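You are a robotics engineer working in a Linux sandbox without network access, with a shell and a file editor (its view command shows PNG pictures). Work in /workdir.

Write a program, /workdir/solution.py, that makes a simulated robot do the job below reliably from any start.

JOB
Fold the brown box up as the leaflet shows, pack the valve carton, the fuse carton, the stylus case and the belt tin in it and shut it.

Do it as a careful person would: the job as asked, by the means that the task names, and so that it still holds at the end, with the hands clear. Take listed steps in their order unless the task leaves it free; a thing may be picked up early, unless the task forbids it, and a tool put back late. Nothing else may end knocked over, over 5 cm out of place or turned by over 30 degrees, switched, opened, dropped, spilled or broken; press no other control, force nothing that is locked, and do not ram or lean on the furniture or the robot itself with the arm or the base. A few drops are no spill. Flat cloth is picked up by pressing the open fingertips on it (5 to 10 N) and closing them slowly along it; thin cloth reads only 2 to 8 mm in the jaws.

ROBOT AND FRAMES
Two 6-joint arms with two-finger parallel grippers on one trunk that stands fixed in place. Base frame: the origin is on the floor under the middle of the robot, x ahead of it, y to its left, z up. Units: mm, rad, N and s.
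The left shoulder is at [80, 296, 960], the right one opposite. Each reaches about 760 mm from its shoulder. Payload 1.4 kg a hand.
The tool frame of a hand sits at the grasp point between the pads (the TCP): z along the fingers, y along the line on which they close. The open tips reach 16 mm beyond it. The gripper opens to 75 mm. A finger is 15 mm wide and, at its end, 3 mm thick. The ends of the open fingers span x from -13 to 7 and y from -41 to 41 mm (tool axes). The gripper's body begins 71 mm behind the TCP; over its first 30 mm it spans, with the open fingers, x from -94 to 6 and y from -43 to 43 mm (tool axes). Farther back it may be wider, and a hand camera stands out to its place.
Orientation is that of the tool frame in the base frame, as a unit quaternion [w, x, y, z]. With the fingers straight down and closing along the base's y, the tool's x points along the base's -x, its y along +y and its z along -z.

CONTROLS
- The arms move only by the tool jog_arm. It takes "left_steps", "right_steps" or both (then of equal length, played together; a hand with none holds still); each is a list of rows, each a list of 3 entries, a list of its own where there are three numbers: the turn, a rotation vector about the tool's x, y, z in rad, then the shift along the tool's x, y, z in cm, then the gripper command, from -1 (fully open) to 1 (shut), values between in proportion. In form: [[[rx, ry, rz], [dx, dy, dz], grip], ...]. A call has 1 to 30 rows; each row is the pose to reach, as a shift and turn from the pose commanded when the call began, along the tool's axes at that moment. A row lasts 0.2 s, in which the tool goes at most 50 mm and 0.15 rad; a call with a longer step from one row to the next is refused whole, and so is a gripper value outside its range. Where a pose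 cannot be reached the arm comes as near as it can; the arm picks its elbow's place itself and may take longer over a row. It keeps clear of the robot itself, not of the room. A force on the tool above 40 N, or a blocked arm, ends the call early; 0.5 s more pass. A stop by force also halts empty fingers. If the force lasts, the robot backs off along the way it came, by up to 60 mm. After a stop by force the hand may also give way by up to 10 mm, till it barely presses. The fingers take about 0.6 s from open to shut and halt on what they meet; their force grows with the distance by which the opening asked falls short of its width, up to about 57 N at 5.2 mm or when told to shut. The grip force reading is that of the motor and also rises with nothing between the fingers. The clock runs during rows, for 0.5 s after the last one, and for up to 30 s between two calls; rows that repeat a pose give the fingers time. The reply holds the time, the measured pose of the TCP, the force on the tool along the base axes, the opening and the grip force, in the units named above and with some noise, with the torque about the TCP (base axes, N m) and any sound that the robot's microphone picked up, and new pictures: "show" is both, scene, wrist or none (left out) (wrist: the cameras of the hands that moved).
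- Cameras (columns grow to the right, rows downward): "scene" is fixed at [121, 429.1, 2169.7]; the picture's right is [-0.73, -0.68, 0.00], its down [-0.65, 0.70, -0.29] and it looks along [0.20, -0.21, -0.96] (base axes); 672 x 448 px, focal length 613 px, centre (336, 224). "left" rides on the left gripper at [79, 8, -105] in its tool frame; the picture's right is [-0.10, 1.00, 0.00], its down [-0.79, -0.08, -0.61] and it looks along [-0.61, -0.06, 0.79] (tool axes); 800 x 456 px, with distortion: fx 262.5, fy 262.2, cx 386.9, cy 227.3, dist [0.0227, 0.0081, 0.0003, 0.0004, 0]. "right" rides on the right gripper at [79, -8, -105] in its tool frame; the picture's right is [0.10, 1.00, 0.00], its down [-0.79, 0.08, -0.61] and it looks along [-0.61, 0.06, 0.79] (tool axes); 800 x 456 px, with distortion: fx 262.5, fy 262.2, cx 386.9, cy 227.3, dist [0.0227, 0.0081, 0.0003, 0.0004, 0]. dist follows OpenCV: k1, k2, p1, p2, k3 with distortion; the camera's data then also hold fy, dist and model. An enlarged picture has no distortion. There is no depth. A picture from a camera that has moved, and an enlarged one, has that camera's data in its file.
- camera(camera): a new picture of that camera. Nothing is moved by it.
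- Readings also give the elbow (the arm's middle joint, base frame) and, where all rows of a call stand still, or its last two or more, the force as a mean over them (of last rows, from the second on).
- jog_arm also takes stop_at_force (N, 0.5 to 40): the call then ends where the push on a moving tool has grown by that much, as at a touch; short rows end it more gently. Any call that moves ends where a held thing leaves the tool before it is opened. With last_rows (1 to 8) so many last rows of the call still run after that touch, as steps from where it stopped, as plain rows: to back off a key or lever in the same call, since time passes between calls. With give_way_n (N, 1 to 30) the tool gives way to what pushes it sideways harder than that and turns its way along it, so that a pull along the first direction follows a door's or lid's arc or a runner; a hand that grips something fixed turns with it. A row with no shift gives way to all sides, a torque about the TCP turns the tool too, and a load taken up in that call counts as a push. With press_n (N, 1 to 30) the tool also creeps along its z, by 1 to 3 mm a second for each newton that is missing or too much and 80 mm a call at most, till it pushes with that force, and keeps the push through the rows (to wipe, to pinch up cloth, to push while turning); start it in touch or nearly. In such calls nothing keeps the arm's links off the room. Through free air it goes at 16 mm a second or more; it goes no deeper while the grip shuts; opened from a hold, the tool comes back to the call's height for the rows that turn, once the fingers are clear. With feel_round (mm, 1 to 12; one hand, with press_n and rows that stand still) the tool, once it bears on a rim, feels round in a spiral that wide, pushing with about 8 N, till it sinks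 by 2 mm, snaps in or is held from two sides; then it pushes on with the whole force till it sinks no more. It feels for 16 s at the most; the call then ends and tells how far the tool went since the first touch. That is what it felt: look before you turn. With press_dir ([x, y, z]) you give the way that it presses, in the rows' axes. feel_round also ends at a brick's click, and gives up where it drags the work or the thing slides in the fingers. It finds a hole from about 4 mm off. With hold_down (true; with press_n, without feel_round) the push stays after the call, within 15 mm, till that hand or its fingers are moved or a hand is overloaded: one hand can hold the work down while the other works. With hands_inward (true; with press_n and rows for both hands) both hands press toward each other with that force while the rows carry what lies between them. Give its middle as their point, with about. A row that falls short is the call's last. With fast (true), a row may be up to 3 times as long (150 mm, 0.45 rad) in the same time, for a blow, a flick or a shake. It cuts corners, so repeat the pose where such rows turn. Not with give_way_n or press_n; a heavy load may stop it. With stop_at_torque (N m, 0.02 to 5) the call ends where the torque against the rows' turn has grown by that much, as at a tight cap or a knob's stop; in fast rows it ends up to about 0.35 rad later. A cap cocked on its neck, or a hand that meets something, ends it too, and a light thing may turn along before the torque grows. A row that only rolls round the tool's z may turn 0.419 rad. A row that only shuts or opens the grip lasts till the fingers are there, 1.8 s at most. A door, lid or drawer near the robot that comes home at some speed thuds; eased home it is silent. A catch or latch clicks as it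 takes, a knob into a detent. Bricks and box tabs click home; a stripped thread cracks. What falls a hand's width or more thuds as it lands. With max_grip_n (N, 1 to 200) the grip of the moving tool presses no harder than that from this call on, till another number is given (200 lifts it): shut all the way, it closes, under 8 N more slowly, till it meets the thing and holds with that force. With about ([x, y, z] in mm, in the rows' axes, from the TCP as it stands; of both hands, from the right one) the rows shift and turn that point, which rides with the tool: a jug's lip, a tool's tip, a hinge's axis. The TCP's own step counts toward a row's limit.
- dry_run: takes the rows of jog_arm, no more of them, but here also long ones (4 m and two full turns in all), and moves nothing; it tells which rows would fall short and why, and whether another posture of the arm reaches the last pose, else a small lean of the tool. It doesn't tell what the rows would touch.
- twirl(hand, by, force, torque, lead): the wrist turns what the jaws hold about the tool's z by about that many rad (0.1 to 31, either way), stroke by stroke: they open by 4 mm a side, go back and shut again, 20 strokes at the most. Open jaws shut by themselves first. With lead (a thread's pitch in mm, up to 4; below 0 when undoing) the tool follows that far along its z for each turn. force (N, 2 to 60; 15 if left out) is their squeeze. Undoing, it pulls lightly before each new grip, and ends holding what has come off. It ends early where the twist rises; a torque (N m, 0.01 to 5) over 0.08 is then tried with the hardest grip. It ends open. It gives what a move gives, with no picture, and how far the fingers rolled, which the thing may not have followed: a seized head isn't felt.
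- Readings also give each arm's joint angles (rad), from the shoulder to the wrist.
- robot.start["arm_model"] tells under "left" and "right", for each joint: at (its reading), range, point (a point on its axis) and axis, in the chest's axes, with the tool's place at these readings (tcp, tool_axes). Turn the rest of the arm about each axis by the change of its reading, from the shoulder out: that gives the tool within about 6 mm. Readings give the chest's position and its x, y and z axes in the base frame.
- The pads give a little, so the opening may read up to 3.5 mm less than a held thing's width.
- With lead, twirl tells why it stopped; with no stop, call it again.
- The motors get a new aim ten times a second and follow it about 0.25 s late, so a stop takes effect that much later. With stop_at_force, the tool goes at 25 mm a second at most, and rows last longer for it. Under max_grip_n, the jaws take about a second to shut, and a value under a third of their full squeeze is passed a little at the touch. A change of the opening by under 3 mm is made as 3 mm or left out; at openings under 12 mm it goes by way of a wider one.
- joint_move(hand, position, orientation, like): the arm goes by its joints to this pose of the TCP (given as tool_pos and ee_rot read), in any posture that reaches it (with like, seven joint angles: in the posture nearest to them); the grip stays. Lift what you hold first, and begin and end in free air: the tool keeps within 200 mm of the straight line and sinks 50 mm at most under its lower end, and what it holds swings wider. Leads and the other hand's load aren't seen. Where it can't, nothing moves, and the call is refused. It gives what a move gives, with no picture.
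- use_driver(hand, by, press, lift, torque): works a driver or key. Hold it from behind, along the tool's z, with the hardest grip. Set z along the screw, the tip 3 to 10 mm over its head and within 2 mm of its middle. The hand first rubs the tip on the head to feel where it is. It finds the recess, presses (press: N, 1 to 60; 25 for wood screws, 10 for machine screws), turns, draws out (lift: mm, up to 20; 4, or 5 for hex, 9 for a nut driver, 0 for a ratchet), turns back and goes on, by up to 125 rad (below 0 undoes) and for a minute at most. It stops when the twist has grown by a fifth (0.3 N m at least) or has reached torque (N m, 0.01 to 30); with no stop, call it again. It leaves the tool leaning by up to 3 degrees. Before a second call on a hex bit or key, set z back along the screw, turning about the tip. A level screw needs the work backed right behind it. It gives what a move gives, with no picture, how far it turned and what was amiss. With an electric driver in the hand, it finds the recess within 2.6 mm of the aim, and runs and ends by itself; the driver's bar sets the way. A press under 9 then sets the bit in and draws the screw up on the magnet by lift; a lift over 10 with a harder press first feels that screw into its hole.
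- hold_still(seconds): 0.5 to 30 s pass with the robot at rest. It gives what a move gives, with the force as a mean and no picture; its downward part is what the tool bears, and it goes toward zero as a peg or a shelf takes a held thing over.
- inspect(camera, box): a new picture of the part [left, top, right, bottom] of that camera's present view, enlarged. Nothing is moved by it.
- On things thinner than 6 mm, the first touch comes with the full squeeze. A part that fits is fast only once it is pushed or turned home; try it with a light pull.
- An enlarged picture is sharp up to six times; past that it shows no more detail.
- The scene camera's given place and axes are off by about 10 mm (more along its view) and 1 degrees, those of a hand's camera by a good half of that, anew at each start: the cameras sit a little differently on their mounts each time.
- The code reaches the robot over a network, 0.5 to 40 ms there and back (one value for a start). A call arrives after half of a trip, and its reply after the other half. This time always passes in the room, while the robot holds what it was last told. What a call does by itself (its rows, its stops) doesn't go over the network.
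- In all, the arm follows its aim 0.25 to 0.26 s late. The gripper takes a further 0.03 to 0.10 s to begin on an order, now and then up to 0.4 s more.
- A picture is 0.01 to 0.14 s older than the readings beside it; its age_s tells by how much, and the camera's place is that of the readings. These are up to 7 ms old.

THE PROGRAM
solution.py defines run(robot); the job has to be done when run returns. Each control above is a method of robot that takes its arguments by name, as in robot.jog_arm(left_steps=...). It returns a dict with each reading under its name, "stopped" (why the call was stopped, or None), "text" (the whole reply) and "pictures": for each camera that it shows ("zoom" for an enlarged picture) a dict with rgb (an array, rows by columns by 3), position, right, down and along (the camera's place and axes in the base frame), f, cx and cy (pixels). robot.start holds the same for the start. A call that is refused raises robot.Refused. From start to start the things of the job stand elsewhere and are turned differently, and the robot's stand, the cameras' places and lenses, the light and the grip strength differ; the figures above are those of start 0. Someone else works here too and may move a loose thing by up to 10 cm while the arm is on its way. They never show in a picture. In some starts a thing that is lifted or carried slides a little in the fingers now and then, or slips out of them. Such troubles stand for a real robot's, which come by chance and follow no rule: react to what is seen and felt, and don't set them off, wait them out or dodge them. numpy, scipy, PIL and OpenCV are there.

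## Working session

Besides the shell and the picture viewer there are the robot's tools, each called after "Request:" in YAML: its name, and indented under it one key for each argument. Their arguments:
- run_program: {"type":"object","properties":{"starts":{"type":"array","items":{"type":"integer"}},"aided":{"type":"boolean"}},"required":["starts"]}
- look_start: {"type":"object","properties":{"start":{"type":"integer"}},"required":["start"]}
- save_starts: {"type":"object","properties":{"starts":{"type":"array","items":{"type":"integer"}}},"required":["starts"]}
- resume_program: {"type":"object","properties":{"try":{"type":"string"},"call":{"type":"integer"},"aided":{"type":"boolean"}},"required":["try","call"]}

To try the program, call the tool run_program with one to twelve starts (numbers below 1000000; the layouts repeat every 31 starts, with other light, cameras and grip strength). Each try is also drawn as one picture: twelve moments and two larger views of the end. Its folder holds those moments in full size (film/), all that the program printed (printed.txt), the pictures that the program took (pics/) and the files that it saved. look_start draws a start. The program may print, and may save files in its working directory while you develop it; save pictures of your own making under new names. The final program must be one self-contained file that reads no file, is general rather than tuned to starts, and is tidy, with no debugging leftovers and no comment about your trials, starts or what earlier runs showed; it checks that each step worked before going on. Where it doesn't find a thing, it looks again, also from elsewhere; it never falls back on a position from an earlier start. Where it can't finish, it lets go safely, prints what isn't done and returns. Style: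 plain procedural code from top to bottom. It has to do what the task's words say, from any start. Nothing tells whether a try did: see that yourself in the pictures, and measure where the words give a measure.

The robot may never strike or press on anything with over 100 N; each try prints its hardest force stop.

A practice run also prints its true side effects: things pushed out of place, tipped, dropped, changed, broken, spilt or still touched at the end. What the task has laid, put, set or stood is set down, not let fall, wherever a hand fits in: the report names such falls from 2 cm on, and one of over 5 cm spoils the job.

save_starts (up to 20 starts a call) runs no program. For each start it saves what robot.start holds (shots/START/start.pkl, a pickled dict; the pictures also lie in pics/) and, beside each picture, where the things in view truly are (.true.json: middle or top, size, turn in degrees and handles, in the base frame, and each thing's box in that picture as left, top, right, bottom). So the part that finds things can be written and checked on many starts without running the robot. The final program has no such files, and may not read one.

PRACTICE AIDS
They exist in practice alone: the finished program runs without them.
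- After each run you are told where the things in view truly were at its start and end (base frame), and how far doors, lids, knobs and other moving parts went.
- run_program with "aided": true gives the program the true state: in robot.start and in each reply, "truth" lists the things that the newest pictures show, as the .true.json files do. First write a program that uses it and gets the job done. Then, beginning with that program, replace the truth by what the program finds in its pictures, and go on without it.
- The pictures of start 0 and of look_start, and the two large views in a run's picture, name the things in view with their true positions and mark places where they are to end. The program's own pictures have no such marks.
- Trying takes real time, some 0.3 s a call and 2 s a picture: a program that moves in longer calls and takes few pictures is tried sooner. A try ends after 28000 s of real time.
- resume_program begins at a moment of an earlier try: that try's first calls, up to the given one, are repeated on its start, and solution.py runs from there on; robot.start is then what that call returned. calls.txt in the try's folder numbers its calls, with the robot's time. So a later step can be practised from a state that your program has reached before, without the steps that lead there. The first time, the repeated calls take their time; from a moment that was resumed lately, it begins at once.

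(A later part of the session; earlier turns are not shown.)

Request:
run_program:
  starts: [2]
  aided: true

```text
start 2: the program ran to its end; ended at 151 s after 46 calls; force stops 0; side effects: none; picture: runs/013_start2/film.png
truly, at the start (base frame, mm): brown box middle [432.0, 160.0, 741.0], turned 8.0 degrees; valve carton middle [302.0, -117.0, 762.0], turned -84.0 degrees; brown box inside top [432.0, 162.0, 743.0], turned 8.0 degrees; fuse carton middle [371.0, -142.0, 762.0], turned -99.0 degrees; stylus case middle [442.0, -107.0, 760.0], turned -78.0 degrees; belt tin middle [516.0, -137.0, 759.0], turned -90.0 degrees; brown box left side middle [313.0, 143.0, 741.0], turned to 0.0 degrees (shut 90.0, open 0.0); brown box left front ear middle [327.0, 49.0, 741.0], turned to -0.0 degrees (shut 90.0, open 0.0); brown box left back ear middle [300.0, 235.0, 741.0], turned to 0.0 degrees (shut 90.0, open 0.0); brown box front wall middle [446.0, 68.0, 741.0], turned to -0.0 degrees (shut 90.0, open 0.0); brown box wall top middle [449.0, 40.0, 741.0], turned to -0.0 degrees (shut 90.0, open 0.0); brown box back wall middle [419.0, 252.0, 741.0], turned to -0.0 degrees (shut 90.0, open 0.0); brown box inner wall middle [453.0, 14.0, 741.0], turned to -0.0 degrees (shut 90.0, open 0.0); brown box left lid wing middle [298.0, 327.0, 741.0], turned to 0.0 degrees (shut 90.0, open 0.0); putty tin middle [520.0, -375.0, 757.0], turned -100.0 degrees; brown box lid middle [407.0, 339.0, 741.0], turned to -0.0 degrees (shut 90.0, open 0.0)
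truly, at the end (base frame, mm): brown box middle [411.0, 163.0, 742.0], turned 6.0 degrees; valve carton middle [302.0, -117.0, 762.0], turned -84.0 degrees; brown box inside top [411.0, 165.0, 743.0], turned 6.0 degrees; fuse carton middle [371.0, -142.0, 762.0], turned -99.0 degrees; stylus case middle [442.0, -107.0, 760.0], turned -78.0 degrees; belt tin middle [516.0, -137.0, 759.0], turned -90.0 degrees; brown box right side middle [531.0, 176.0, 742.0], turned to -0.0 degrees (shut 90.0, open 0.0); brown box right back ear middle [521.0, 269.0, 742.0], turned to 1.1 degrees (shut 90.0, open 0.0); brown box right front ear middle [541.0, 82.0, 742.0], turned to 0.5 degrees (shut 90.0, open 0.0); brown box back wall middle [401.0, 256.0, 742.0], turned to -0.0 degrees (shut 90.0, open 0.0); brown box front wall middle [421.0, 71.0, 742.0], turned to 0.0 degrees (shut 90.0, open 0.0); brown box right lid wing middle [501.0, 358.0, 742.0], turned to 0.1 degrees (shut 90.0, open 0.0); brown box wall top middle [424.0, 43.0, 742.0], turned to -0.0 degrees (shut 90.0, open 0.0); brown box inner wall middle [427.0, 17.0, 742.0], turned to 0.0 degrees (shut 90.0, open 0.0); brown box lid middle [392.0, 344.0, 742.0], turned to -0.0 degrees (shut 90.0, open 0.0); box leaflet middle [778.0, 85.0, 873.0], turned -88.0 degrees
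truly, parts that move: brown box left side turns from 90 (shut) to 0 (open) degrees: 0 at the start, 0 to 54.2 on the way, 21.7 at the end; brown box left front ear turns from 90 (shut) to 0 (open) degrees: -0 at the start, -0 to -0 on the way, -0 at the end; brown box left back ear turns from 90 (shut) to 0 (open) degrees: 0 at the start, 0 to 0.1 on the way, 0.1 at the end; brown box front wall turns from 90 (shut) to 0 (open) degrees: -0 at the start, -0 to 0.4 on the way, 0 at the end; brown box wall top turns from 90 (shut) to 0 (open) degrees: -0 at the start, -0 to -0 on the way, -0 at the end; brown box back wall turns from 90 (shut) to 0 (open) degrees: -0 at the start, -0 to 0.1 on the way, -0 at the end; brown box inner wall turns from 90 (shut) to 0 (open) degrees: -0 at the start, -0 to -0 on the way, 0 at the end; brown box left lid wing turns from 90 (shut) to 0 (open) degrees: 0 at the start, 0 to 0.1 on the way, 0.1 at the end
.4] [ 0.3  1.3  0.4  1.4  1.6 -1.1]
  ik short left 12.6 [114.   10.    6.4] [ 0.3  1.4  0.5  1.3  1.6 -1.1]
  ik short left 12.0 [114.   10.    1.4] [ 0.3  1.4  0.5  1.3  1.6 -1.1]
#24 land gap 74.7 gf 0.2 phi -2.5 d 37.0 zi -3.6 F [-0.3 -1.2 23.2] right side -0.2
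  stopped: stopped in row 19 (left hand): the arm was blocked (hand on something outside); the commanded pose is now the measured one
#25 pinch gap 31.8 gf 0.0 phi 0.5 d -1.2 zi 1.9 F [2.2 0.  1. ] right side 0.1
  ik short left 2.8 [121.1  10.   -2.1] [ 0.3  1.5  0.3  1.3  1.6 -1.1]
#27 tilt th22 g46.9 gap 0.0 gf 22.2 phi 16.3 d -5.9 zi -6.0 F [-0.6  0.1 26.6] right side 0.0
  ik short left 11.5 [114.   10.    1.7] [ 0.3  1.3  0.6  1.3  1.6 -1.1]
#28 open gap 74.4 gf 0.1 phi 0.4 d 25.1 zi 6.2 F [-9.7  4.3  4.4] right side 0.0
  ik short left 10.3 [113.   10.   -4.3] [ 0.3  1.3  0.6  1.2  1.6 -1.1]
#30 land gap 74.4 gf 0.1 phi -2.4 d 36.6 zi -6.3 F [ 4.6 -1.3 24.8] right side 0.1
  stopped: stopped in row 20 (left hand): the arm was blocked (hand on something outside); the commanded pose is now the measured one
#31 pinch gap 53.6 gf 5.5 phi -1.6 d 19.0 zi 0.8 F [ 5.4 -1.5  3.8] right side 0.9
#33 tilt th38 g64.0 gap 0.0 gf 11.8 phi 24.0 d -3.6 zi -5.7 F [ 0.1 -0.2 23.3] right side -0.1
  ik short left 13.2 [114.   10.    1.7] [ 0.3  1.6  0.   1.5  1.6 -1.1]
#34 open gap 74.7 gf 0.0 phi 1.7 d 13.2 zi 10.4 F [-6.5  2.7  3.5] right side -0.0
  ik short left 12.4 [113.   10.   -4.3] [ 0.3  1.4  0.4  1.3  1.6 -1.1]
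#36 land gap 74.4 gf 0.1 phi -1.5 d 26.6 zi -3.8 F [ 2.2  1.  27.5] right side -0.1
  ik short left 5.2 [107.1  10.   -4.3] [ 0.3  1.4  0.5  1.3  1.6 -1.1]
#37 pinch gap 59.9 gf 4.9 phi -3.0 d 29.2 zi -6.6 F [ 2.5 -1.6 24.6] right side -0.1
#38 tilt th44 g72.0 gap 0.0 gf 18.6 phi 17.9 d 30.3 zi -5.6 F [-3.5 -1.1 28.5] right side -0.1
  ik short left 13.2 [114.   10.    1.7] [ 0.3  1.6  0.   1.5  1.6 -1.1]
#39 open gap 74.7 gf 0.1 phi 2.0 d 12.5 zi 12.3 F [-5.6  2.4  5.4] right side -0.0
  ik short left 21.3 [120.5  10.    1.4] [ 0.3  1.4  0.4  1.3  1.6 -1.1]
#40 straddle gap 55.9 gf 0.0 phi 1.1 d 7.7 zi 13.2 F [-3.7  2.   7.4] right side -0.0
#41 shut gap 0.7 gf 0.1 phi -0.5 d 2.3 zi 0.7 F [-11.    6.8   2. ] right side -0.1
#42 over gap 0.0 gf 6.4 phi 23.5 d 0.6 zi 2.4 F [-0.2 -1.   5. ] right side -0.1
#43 back gap 0.0 gf 5.9 phi -0.2 d 0.4 zi 1.2 F [ 5.5 -3.5  1.4] right side -0.0
#45 up gap 30.0 gf 0.0 phi -0.6 d 17.1 zi 75.7 F [-9.4  4.  -0.7] right side -0.0
RB1 box411,163,742,y6,t0
```

```bash
cd /workdir; head -20 $(ls -d runs/* | tail -1)/printed.txt
```

```text
#3 land gap 74.7 gf 0.0 phi -1.5 d 14.8 zi 0.6 F [-2.8  0.3 23. ] left side 0.1
#4 pinch gap 64.0 gf 7.9 phi -2.1 d 12.4 zi 0.8 F [-1.8 -0.8 21.1] left side 0.2
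#5 tilt th28 g59.2 gap 60.3 gf 7.0 phi 19.8 d 11.9 zi 0.2 F [-1.9 -0.8 19.7] left side 30.0
#6 open gap 75.1 gf 0.0 phi -2.5 d 19.8 zi 8.1 F [ 4.6 -3.7 -2.5] left side 8.7
#7 land gap 74.7 gf 0.1 phi -1.6 d 15.9 zi 0.5 F [-3.3  0.6 23. ] left side 8.7
#8 pinch gap 63.6 gf 13.1 phi -1.7 d 11.2 zi 1.2 F [-0.4 -3.  19.6] left side 9.4
#9 tilt th42 g56.4 gap 51.1 gf 5.2 phi 25.9 d 3.8 zi 0.2 F [ 1.4 -0.9 17.2] left side 42.3
#10 open gap 74.7 gf 0.0 phi -2.6 d 19.1 zi 7.7 F [ 2.4 -1.2 -0.4] left side 16.3
#11 land gap 74.7 gf 0.0 phi -1.1 d 15.6 zi 0.7 F [-2.9 -1.7 23.5] left side 16.3
#12 pinch gap 65.9 gf 5.0 phi -2.0 d 13.7 zi 0.8 F [-0.3 -2.2 21.6] left side 16.3
#13 tilt th52 g55.9 gap 42.5 gf 18.2 phi 27.1 d -0.7 zi 0.5 F [-0.7 -0.7 18.7] left side 46.9
#14 open gap 75.1 gf 0.1 phi -2.8 d 19.4 zi 8.0 F [ 2.  -1.5  0.6] left side 21.1
#15 straddle gap 52.9 gf 0.1 phi -0.1 d 4.0 zi 6.2 F [-0.6  0.3 -0.5] left side 21.1
#16 shut gap 25.2 gf 10.5 phi 1.2 d 7.3 zi 12.4 F [-1.4 -0.2  6. ] left side 31.3
#17 over gap 24.8 gf 9.5 phi 24.8 d 10.7 zi 16.1 F [-2.4  1.3  7.9] left side 54.2
#18 back gap 22.6 gf 11.3 phi 0.6 d 6.0 zi 14.6 F [-1.9 -1.3  1.9] left side 33.1
#20 up gap 29.6 gf 0.1 phi 0.1 d 15.0 zi 80.4 F [ 0.6  0.9 -1.9] left side 21.7
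LS22 box459,165,742,y9,t0
  ik short left 25.2 [114.   10.   58.4] [ 0.3  1.3  0.4  1.4  1.6 -1.1]
  ik short left 12.6 [114.   10.    6.4] [ 0.3  1.4  0.5  1.3  1.6 -1.1]
```

```bash
cd /workdir; ls; ls dev runs; wc -l dev/*.py
```

```text
__pycache__
dev
fit0.py
geo.py
mk.sh
pics
rect0.py
runs
shots
solution.py
start0
tools_truth.py
dev:
base.py
cal.pkl
cal1.py
cal2.py
cal_s2.py
crop.py
e1.py
e2.py
e3.py
e4.py
e5.py
exp.py
flap.py
flatfit.py
grip_shape.py
mont.py
stiff.py

runs:
003_start5
004_start2
005_start2
006_start2
007_start2
008_start2
009_start2
010_start2
011_start2
012_start2
013_start2
   82 dev/base.py
   21 dev/cal1.py
   25 dev/cal2.py
    3 dev/cal_s2.py
    8 dev/crop.py
   16 dev/e1.py
   11 dev/e2.py
   19 dev/e3.py
   21 dev/e4.py
    7 dev/e5.py
   38 dev/exp.py
   37 dev/flap.py
   57 dev/flatfit.py
   17 dev/grip_shape.py
    8 dev/mont.py
   20 dev/stiff.py
  390 total
```

```bash
cd /workdir; cat dev/base.py dev/exp.py dev/cal_s2.py
```

```text
import numpy as np, pickle, time, cv2
from scipy.spatial.transform import Rotation as Rot
np.set_printoptions(precision=1,suppress=True,linewidth=200)
HANDS=('left','right')
def pose(R,p):
    T=np.eye(4);T[:3,:3]=R;T[:3,3]=p;return T
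def inv(T): return pose(T[:3,:3].T,-T[:3,:3].T@T[:3,3])
def rotv(v): return Rot.from_rotvec(v).as_matrix()
def logr(R): return Rot.from_matrix(R).as_rotvec()
def rz(d): return rotv([0,0,np.radians(d)])
def ry(d): return rotv([0,np.radians(d),0])
def rx(d): return rotv([np.radians(d),0,0])
DOWN=np.diag([-1.,1,-1])
def measured(r,h):
    w,x,y,z=r[h+'_ee_rot'];return pose(Rot.from_quat([x,y,z,w]).as_matrix(),r[h+'_tool_pos'])
J=[0,1,3,4,5,6]
def fk(m,q,jac=False):
    T=np.eye(4);ax=[];pt=[]
    for k,j in enumerate(J):
        a=np.array(m['axis'][j]);a=a/np.linalg.norm(a);p=np.array(m['point'][j])+[0,0,960]
        ax.append(T[:3,:3]@a);pt.append(T[:3,:3]@p+T[:3,3])
        R=rotv(a*(q[k]-m['at'][j]));T=T@pose(R,p-R@p)
    T=T@pose(Rot.from_matrix(np.array(m['tool_axes']).T).as_matrix(),np.array(m['tcp'])+[0,0,960])
    if not jac: return T
    ax=np.array(ax);pt=np.array(pt)
    return T,np.r_[np.cross(ax,T[:3,3]-pt).T,ax.T],pt
def ik(m,T,q,n=40):
    lo,hi=np.array(m['range'])[J].T;q=np.array(q,float);W=np.array([1,1,1,200,200,200.])
    for _ in range(n):
        C,Jm,_p=fk(m,q,True);e=np.r_[T[:3,3]-C[:3,3],logr(T[:3,:3]@C[:3,:3].T)]*W
        if np.abs(e).max()<.05:break
        A=Jm*W[:,None];d=np.linalg.solve(A.T@A+25*np.eye(6),A.T@e);q=np.clip(q+d*min(1,.4/np.abs(d).max()),lo,hi)
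    return q,np.linalg.norm(e)
class S: pass
def begin(robot):
    S.robot=robot;S.last=robot.start;S.log=[('start',{},robot.start)]
    S.cmd={h:measured(robot.start,h) for h in HANDS};S.grip={h:-1+2*(1-min(75,robot.start[h+'_finger_gap'])/75) for h in HANDS}
    S.truth={};note(robot.start)
def note(r):
    for t in r.get('truth',[]): S.truth[t['name']]=t
def call(name,**k):
    r=getattr(S.robot,name)(**k);note(r)
    if 'left_tool_pos' in r:S.last=r
    S.log.append((name,{h:S.cmd[h].copy() for h in HANDS},r))
    if r.get('stopped'):print('  stopped:',r['stopped'])
    for kk in r:
        if 'out of reach' in kk or 'sound' in kk or 'heard' in kk: print('  ',kk,r[kk])
    return r
def between(A,B,s): return pose(A[:3,:3]@rotv(s*logr(A[:3,:3].T@B[:3,:3])),A[:3,3]+s*(B[:3,3]-A[:3,3]))
def nsteps(A,B,v,w=.14): return max(1,int(np.ceil(max(np.linalg.norm(B[:3,3]-A[:3,3])/v,np.linalg.norm(logr(A[:3,:3].T@B[:3,:3]))/w))))
def gcmd(gap): return float(np.clip(1-2*gap/75,-1,1))
def move(v=35,hold=0,show=None,gap=None,opts={},**paths):
    paths={h:(p if isinstance(p,list) else [p]) for h,p in paths.items()}
    rows={h:[] for h in paths};cur={h:S.cmd[h] for h in paths}
    for i in range(max(len(p) for p in paths.values())):
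        nxt={h:p[min(i,len(p)-1)] for h,p in paths.items()}
        n=max(nsteps(cur[h],nxt[h],v) for h in paths)
        for h in paths: rows[h]+=[between(cur[h],nxt[h],(k+1)/n) for k in range(n)]
        cur=nxt
    for h in paths:
        rows[h]+=[cur[h]]*hold
        if gap is not None: S.grip[h]=gcmd(gap[h] if isinstance(gap,dict) else gap)
    n=len(rows[h])
    for a in range(0,n,30):
        k=dict(opts)
        for h in paths:
            I=inv(S.cmd[h]);rel=[I@T for T in rows[h][a:a+30]]
            k[h+'_steps']=[[logr(T[:3,:3]).tolist(),(T[:3,3]/10).tolist(),S.grip[h]] for T in rel]
            S.cmd[h]=rows[h][a:a+30][-1]
        if show and a+30>=n:k['show']=show
        r=call('jog_arm',**k)
        if any('out of reach' in kk for kk in r):save();raise RuntimeError('short')
        if r['stopped']:
            for h in paths:S.cmd[h]=measured(r,h)
            break
    return r
def boxpose():
    b=S.truth['brown box'];return pose(rz(b['yaw']),[b['centre'][0],b['centre'][1],740])
def save(): pickle.dump(S.log,open('log.pkl','wb'))
def report(h,tag=''):
    M=measured(S.last,h);C=S.cmd[h]
    print(tag,h,'cmd',C[:3,3],'err',M[:3,3]-C[:3,3],np.degrees(logr(M[:3,:3]@C[:3,:3].T)),'F',S.last[h+'_contact_force'],'gap',S.last[h+'_finger_gap'])
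TIP=pose(np.eye(3),[0,0,16])
def qnow(h): return np.array(S.last[h+'_joint angles'])[J]
def tool(p,cam,lean=0,toward=0):
    """tip pose in the box frame; cam: azimuth of the camera side; lean degrees toward azimuth"""
    a=np.radians(toward);return pose(rotv(np.radians(lean)*np.array([-np.sin(a),np.cos(a),0]))@rz(cam-180)@DOWN,p)
KP=np.array([80,80,80,18,11,11.]);FRIC=np.radians([.15,.42,.42,.42,.3,.22])
def tocmd(h,Ts,f=None,fine=True):
    m=S.am[h];q=qnow(h)+S.dq[h];out=[]
    for T in Ts:
        q0=q;W=S.B@T;q,e=ik(m,W@inv(TIP),q,80)
        if e>1:print('  ik short',h,round(e,1),T[:3,3],q)
        d=FRIC*np.clip((q-q0)/np.radians(.15),-1,1)*fine
        if f is not None:
            F,Jm,_=fk(m,q,True);fw=S.B[:3,:3]@f
            d=d+(Jm[:3].T@fw+Jm[3:].T@np.cross(W[:3,3]-F[:3,3],fw))/1000/KP
        out.append(fk(m,q-S.dq[h]+d))
    return out
def tipnow(h):
    m=S.am[h];q=qnow(h);return inv(S.B)@fk(m,q+S.dq[h])@inv(fk(m,q))@measured(S.last,h)@TIP
SH={'left side':'LS','right side':'RS','left front ear':'LF','left back ear':'LB','right front ear':'RF','right back ear':'RB','front wall':'FW','wall top':'WT','inner wall':'IW','back wall':'BW','lid':'LID','left lid wing':'LW','right lid wing':'RW','lid flap':'FL'}
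def state():
    T={t['name']:t for t in S.last.get('truth',[])}
    s=' '.join(f"{v}{T['brown box '+k]['now']:.0f}" for k,v in SH.items() if 'brown box '+k in T and abs(T['brown box '+k]['now'])>.5)
    b=T.get('brown box');return s+(f" box{b['centre'][0]:.0f},{b['centre'][1]:.0f},{b['centre'][2]:.0f},y{b['yaw']:.0f},t{b['tilt']}" if b else '')
def go(tag=None,f={},**k):
    for h in HANDS:
        if h in k:
            Ts=k[h] if isinstance(k[h],list) else [k[h]];S.aim[h]=Ts[-1];k[h]=tocmd(h,Ts,f.get(h))
    r=move(**k)
    if tag is not None:
        print(f"#{len(S.log)-1+S.n0}",tag,' '.join(f"{h[0].upper()} {tipnow(h)[:3,3]} d{tipnow(h)[:3,3]-S.aim[h][:3,3]} F{S.B[:3,:3].T@r[h+'_contact_force']}" for h in HANDS if h in k),state())
    return r
def zoomat(P,half,cam='scene'):
    p=S.scene;d=(S.B@np.r_[P,1])[:3]-p['position'];z=d@p['along'];u=d@p['right']/z*p['f']+p['cx'];v=d@p['down']/z*p['f']+p['cy'];s=half/z*p['f']
    H,W=p['rgb'].shape[:2];w=s*1.5;u=np.clip(u,w,W-w);v=np.clip(v,s,H-s)
    return call('inspect',camera=cam,box=[int(u-w),int(v-s),int(u+w),int(v+s)])
def start(robot):
    begin(robot);S.am=robot.start['arm_model'];S.scene=robot.start['pictures']['scene'];S.aim={};S.n0=0;setcal()
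def setcal():
    S.dq={'left':np.radians([-1.38,1.05,-1.35,2.24,-1.02,2.19]),'right':np.radians([0.86,-0.22,1.08,-1.14,1.19,3.48])}
    S.B=pose(rz(8.6),[431,161.9,740])
```

View /workdir/start0/pics/000_scene.png

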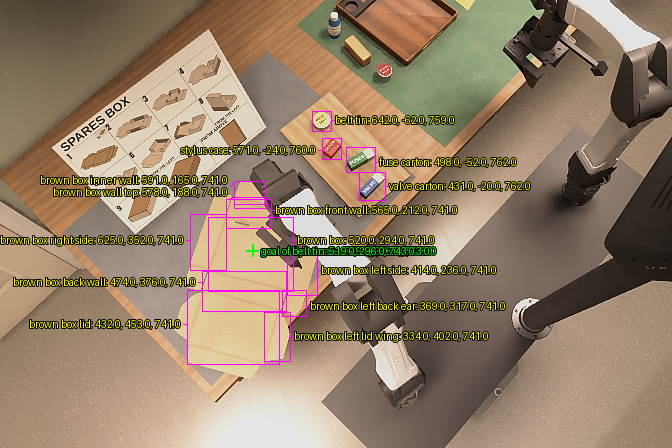

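```bash
cd /workdir; ls pics start0/pics shots/2 shots/2/pics runs/013_start2; cat dev/flatfit.py dev/flap.py dev/cal2.py
```

```text
pics:
ff0.png
ff1.png
ff10.png
ff11.png
ff12.png
ff13.png
ff15.png
ff16.png
ff17.png
ff18.png
ff19.png
ff2.png
ff20.png
ff21.png
ff22.png
ff23.png
ff24.png
ff3.png
ff4.png
ff5.png
ff6.png
ff7.png
ff8.png
ff9.png
leaf.png
m.png
mont0.png
mont1.png
rect.png
rect_raw.png

runs/013_start2:
calls.txt
film
film.png
log.pkl
pics
printed.txt
solution.py

shots/2:
pics
start.pkl

shots/2/pics:
000_left.json
000_left.png
000_left.true.json
000_right.json
000_right.png
000_right.true.json
000_scene.json
000_scene.png
000_scene.true.json

start0/pics:
000_left.json
000_left.png
000_right.json
000_right.png
000_scene.json
000_scene.png
import sys;sys.path.insert(0,'/workdir/dev')
from base import *
HALF=np.array([(0,285.6),(76.3,285.6),(87.9,246),(93.6,246),(93.6,238.6),(133,223),(132.8,167.2),(125,151.4),(116.4,138.7),(108.6,130.1),(100.5,124.8),(93.2,122.9),(93.2,117.2),(96.8,117.2),(96.6,66),(99.8,66),(99.8,120.6),(133,120.6),(142.7,100.8),(142.6,65.8),(144.5,65.8),(144.5,-65.8),(142.3,-65.8),(142.2,-104.9),(132.3,-124.5),(99.6,-124.5),(99.6,-66),(96.6,-66),(97.6,-74.6),(97.6,-117),(93.4,-117),(90.5,-168),(70.3,-168),(68.3,-171),(37.5,-171),(35.6,-168),(0,-168)])
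OUT=np.r_[HALF,HALF[-2:0:-1]*[-1,1]]
SLOT=np.array([(34.9,-60),(34.9,-64.4),(71.4,-64.4),(71.4,-60)])
def samples(polys,step=4):
    P=[];D=[]
    for poly in polys:
        for a,b in zip(poly,np.roll(poly,-1,0)):
            L=np.linalg.norm(b-a)
            if L<7:continue
            n=max(1,int((L-4)/step))
            for s in (2+(np.arange(n)+.5)/n*(L-4))/L:P.append(a+s*(b-a));D.append((b-a)/L)
    return np.array(P),np.array(D)
def campose(p): return pose(Rot.from_matrix(np.array([p['right'],p['down'],p['along']]).T).as_matrix(),p['position'])
def proj(p,Pc):
    x=Pc[:,0]/Pc[:,2];y=Pc[:,1]/Pc[:,2]
    if 'dist' in p:
        k1,k2,p1,p2,k3=p['dist'];r=x*x+y*y;f=1+k1*r+k2*r*r+k3*r**3
        x,y=x*f+2*p1*x*y+p2*(r+2*x*x),y*f+p1*(r+2*y*y)+2*p2*x*y
    return np.c_[x*p['f']+p['cx']-.5,y*p.get('fy',p['f'])+p['cy']-.5]
def ap(T,P): return P@T[:3,:3].T+T[:3,3]
def fit(p,T,dbg=None,z=2.8):
    rgb=p['rgb'].astype('f4');feat=rgb[...,0]-rgb[...,2]*1.15;dark=cv2.dilate((rgb.max(2)<62).astype('u1'),np.ones((7,7)))
    P,D=samples([OUT]);keep=~((abs(abs(P[:,0])-98)<3)&(abs(P[:,1])>66)&(abs(P[:,1])<125));P=P[keep];D=D[keep]
    P=np.c_[P,np.full(len(P),z)];D=np.c_[D,np.zeros(len(P))];N=np.c_[-D[:,1],D[:,0],D[:,2]]
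    h,w=feat.shape
    for rad in (30,30,20,14,10,6,4,3,3):
        f=cv2.GaussianBlur(feat,(0,0),max(.7,rad/12))
        C=inv(T)[:3,3];Q=P.copy();Q[((C-P)*N).sum(1)>0,2]=z
        Pc=ap(T,Q);u=proj(p,Pc);t=proj(p,ap(T,Q+D))-u;t/=np.linalg.norm(t,axis=1)[:,None];n=np.c_[t[:,1],-t[:,0]]
        n*=np.sign((n*(proj(p,ap(T,Q+N))-u)).sum(1))[:,None]
        s=np.arange(-rad-1,rad+1.1,.5);G=(u[:,None]+n[:,None]*s[None,:,None]).astype('f4')
        pr=cv2.remap(f,G[...,0],G[...,1],cv2.INTER_LINEAR,borderMode=cv2.BORDER_REPLICATE);g=pr[:,:-2]-pr[:,2:];s=s[1:-1]
        g=g*(1-cv2.remap(dark,G[...,0],G[...,1],cv2.INTER_NEAREST)[:,1:-1])
        k=np.clip(g.argmax(1),1,len(s)-2);i=np.arange(len(k));a,b,c=g[i,k-1],g[i,k],g[i,k+1];d=s[k]+.25*(a-c)/np.minimum(a-2*b+c,-1e-3)
        ok=(Pc[:,2]>30)&(u[:,0]>3)&(u[:,0]<w-4)&(u[:,1]>3)&(u[:,1]<h-4)&(b>8/max(1,rad/10))&(abs(d)<rad)&(np.hypot(Pc[:,0],Pc[:,1])<2*Pc[:,2])
        tgt=u+n*d[:,None]
        for it in range(4):
            Pc=ap(T,Q[ok]);u0=proj(p,Pc);r=((tgt[ok]-u0)*n[ok]).sum(1);Jm=[]
            for j in range(6):
                e=np.zeros(6);e[j]=1;Jm.append(((proj(p,Pc+e[:3]*.01+np.cross(e[3:]*1e-4,Pc))-u0)*n[ok]).sum(1)/(.01 if j<3 else 1e-4))
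            Jm=np.array(Jm).T;wt=1/(1+(r/(rad/5))**2)
            H=Jm.T@(Jm*wt[:,None]);x=np.linalg.solve(H+np.diag([1e-1]*3+[1e3]*3)*rad/10,Jm.T@(wt*r));T=pose(rotv(x[3:]),x[:3])@T
    if dbg:
        o=cv2.resize(p['rgb'][...,::-1],None,fx=2,fy=2)
        for a,good in zip(proj(p,ap(T,Q)),ok): cv2.circle(o,tuple(np.clip(np.round(a*2+.5),-9999,9999).astype(int)),1,(0,255,0) if good else (0,0,255),-1)
        cv2.imwrite(dbg,o)
    return T,ok.sum(),np.median(abs(r))
if __name__=='__main__':
    log=pickle.load(open(sys.argv[1]+'/log.pkl','rb'));B=pose(rz(8),[432,160,740]);res=[]
    for i,(n,c,r) in enumerate(log[1:]):
        for h,p in r['pictures'].items():
            C=campose(p);T,n,e=fit(p,inv(C)@B,f'pics/ff{i}.png');Ct=B@inv(T);M=measured(r,h);Mt=Ct@inv(C)@M
            print(i,h,n,round(e,2),'tcp err',Mt[:3,3]-M[:3,3],'rot world',np.degrees(logr(Mt[:3,:3]@M[:3,:3].T)),'tool',np.degrees(logr(M[:3,:3].T@Mt[:3,:3])),np.array(r[h+'_joint angles'])[J])
            res.append((h,np.array(r[h+'_joint angles'])[J],M,Mt,n,e))
    pickle.dump((log[0][2]['arm_model'],res),open('dev/cal.pkl','wb'))
def ang(name):
    v=[t['now'] for t in S.last['truth'] if t['name']=='brown box '+name];return v[0] if v else None
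def resetbox():
    b=S.truth['brown box'];c=np.array(b['centre'][:2]);S.B=pose(rz(b['yaw']+.6),[c[0]-1,c[1]+1.9,740])
def flap(h,name,hinge,out,L,cam,final=114,tilt=25):
    u=np.array([np.cos(np.radians(out)),np.sin(np.radians(out)),0]);H=np.r_[hinge,0]
    def P(d,zi,g,phi):   # inner fingertip d inside the crease, leaning inward by phi
        a=np.radians(phi);return tool(H+u*(-d+g/2*np.cos(a))+[0,0,zi+g/2*np.sin(a)],cam,phi,out+180)
    def st(tag):
        T=tipnow(h);y=T[:3,1]*np.sign(T[:3,1]@u);g=S.last[h+'_finger_gap'];i=T[:3,3]-y*g/2-H
        print(f"#{len(S.log)-1+S.n0} {tag} gap {g} gf {S.last[h+'_gripper_force']} phi {np.degrees(np.arcsin(y[2])):.1f} d {-i@u:.1f} zi {i[2]:.1f} F {S.B[:3,:3].T@S.last[h+'_contact_force']}",name,ang(name));return -i@u,i[2]
    d=75-L-7;N=24;F={h:[0,0,-N]}
    go(**{h:P(d,60,75,-2.5)},gap=75,hold=1,opts={'max_grip_n':200})
    go(**{h:P(d,8,75,-2.5)},v=15,hold=2)
    go(**{h:P(d,3,75,-2.5)},f=F,v=3,hold=2);d,z=st('land');z+=1
    rest=0
    for cyc,(t,grip) in enumerate(((20,11),(tilt,8),(tilt,8))):
        c0=L*np.cos(np.radians(rest));s0=L*np.sin(np.radians(rest));g=c0+d
        go(**{h:P(d,z,g,-2.5)},f=F,gap=0,v=1,hold=3,opts={'max_grip_n':grip});d,_=st('pinch');g=S.last[h+'_finger_gap']
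        path=[];th=rest
        for phi in np.linspace(-2.5,t,7)[1:]:
            ths=np.radians(np.arange(rest,120,.25));a=np.radians(phi+2.5)
            k=np.argmin(abs(L*np.sin(ths)*np.cos(a)-(d+L*np.cos(ths))*np.sin(a)-s0));th=ths[k]
            g=(d+L*np.cos(th))*np.cos(a)+L*np.sin(th)*np.sin(a);path.append(P(d,z,g,phi))
        go(**{h:path},f=F,v=3);st(f'tilt th{np.degrees(th):.0f} g{g:.1f}')
        d=20
        go(**{h:[P(d,z+6,75,t),P(d,z+6,75,-2.5)]},gap=75,v=10);st('open');rest=ang(name)
        if cyc<2:
            d=min(75-L*np.cos(np.radians(rest))-6,28);go(**{h:P(d,z,75,-2.5)},f=F,v=3,hold=1);d,_=st('land')
    g=L*np.cos(np.radians(rest))+8
    go(**{h:P(4,z+4,g,0)},gap=g,v=10,hold=1,opts={'max_grip_n':200});st('straddle')
    go(**{h:P(1.5,z+5,3,0)},gap=0,v=2,hold=4,opts={'max_grip_n':15});st('shut')
    G=lambda a:tool(H+[0,0,1.4]+(z+4)*(np.array([0,0,np.sin(np.radians(a))])+u*np.cos(np.radians(a))),cam,a-90,out+180)
    go(**{h:G(final)},f={h:[0,0,-2]},v=3,hold=1);st('over')
    go(**{h:G(90)},v=3,hold=1);st('back')
    go(**{h:G(90)},gap=30,hold=2)
    go(**{h:tool(H+[0,0,80],cam)},gap=30,hold=1);st('up');print(state())
import sys;sys.path.insert(0,'/workdir/dev')
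from base import *
from scipy.optimize import least_squares
np.set_printoptions(precision=2)
am,res=pickle.load(open('dev/cal.pkl','rb'))
prev={h:np.array(am[h]['at'])[J] for h in HANDS};R=[]
for h,q,M,Mt,n,e in res:
    dq=q-prev[h];prev[h]=q
    if n>90:R.append((h,q,M,Mt,np.tanh(dq/.02)))
def tw(x): return pose(rotv(np.radians(x[3:6])),x[:3])
def grav(m,q):
    F,Jm,pt=fk(m,q,True);ax=Jm[3:].T
    coms=[(pt[1]+pt[2])/2,(pt[2]+pt[3])/2,pt[3],pt[4],(F@[-44,0,-90,1])[:3]];ms=[1.47,.98,.47,.4,.7];own=[1,2,3,4,5]
    return np.array([sum(ax[j]@np.cross(c-pt[j],[0,0,-9.81*mm])/1000 for c,mm,o in zip(coms,ms,own) if o>=j) for j in range(6)])
G=[grav(am[r[0]],r[1]) for r in R]
def f(x,u1,u2,u3):
    out=[];B=pose(rz(x[2]),[432+x[0],160+x[1],0])@pose(np.eye(3),[-432,-160,0])
    for (h,q,M,Mt,sg),g in zip(R,G):
        y=x[21:].reshape(2,-1)[HANDS.index(h)]
        P=fk(am[h],q+np.radians(y[:6]+x[3:9]*g+x[9:15]*sg+x[15:21]*np.tanh(g/.1)))@inv(fk(am[h],q))@M@tw(y[6:12]);E=B@Mt
        out+=[P[:3,3]-E[:3,3],np.degrees(logr(P[:3,:3]@E[:3,:3].T))*3]
    sig=np.r_[.4,.4,.3,[u1]*6,[u2]*6,[u3]*6,np.tile(np.r_[[2]*6,[3]*3,[.5]*3],2)]
    return np.r_[np.concatenate(out)/.7,x/sig]
for use in ((1e-3,1e-3,1e-3),(1,1e-3,1e-3),(1e-3,1,1e-3),(1e-3,1e-3,1),(1,1,1)):
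    s=least_squares(f,np.zeros(45),args=use);print(use,s.x[:3],s.x[3:9],s.x[9:15],s.x[15:21]);print(s.x[21:].reshape(2,-1));r=s.fun[:6*len(R)].reshape(-1,6)*.7;print('  rms',r.std(0))
```

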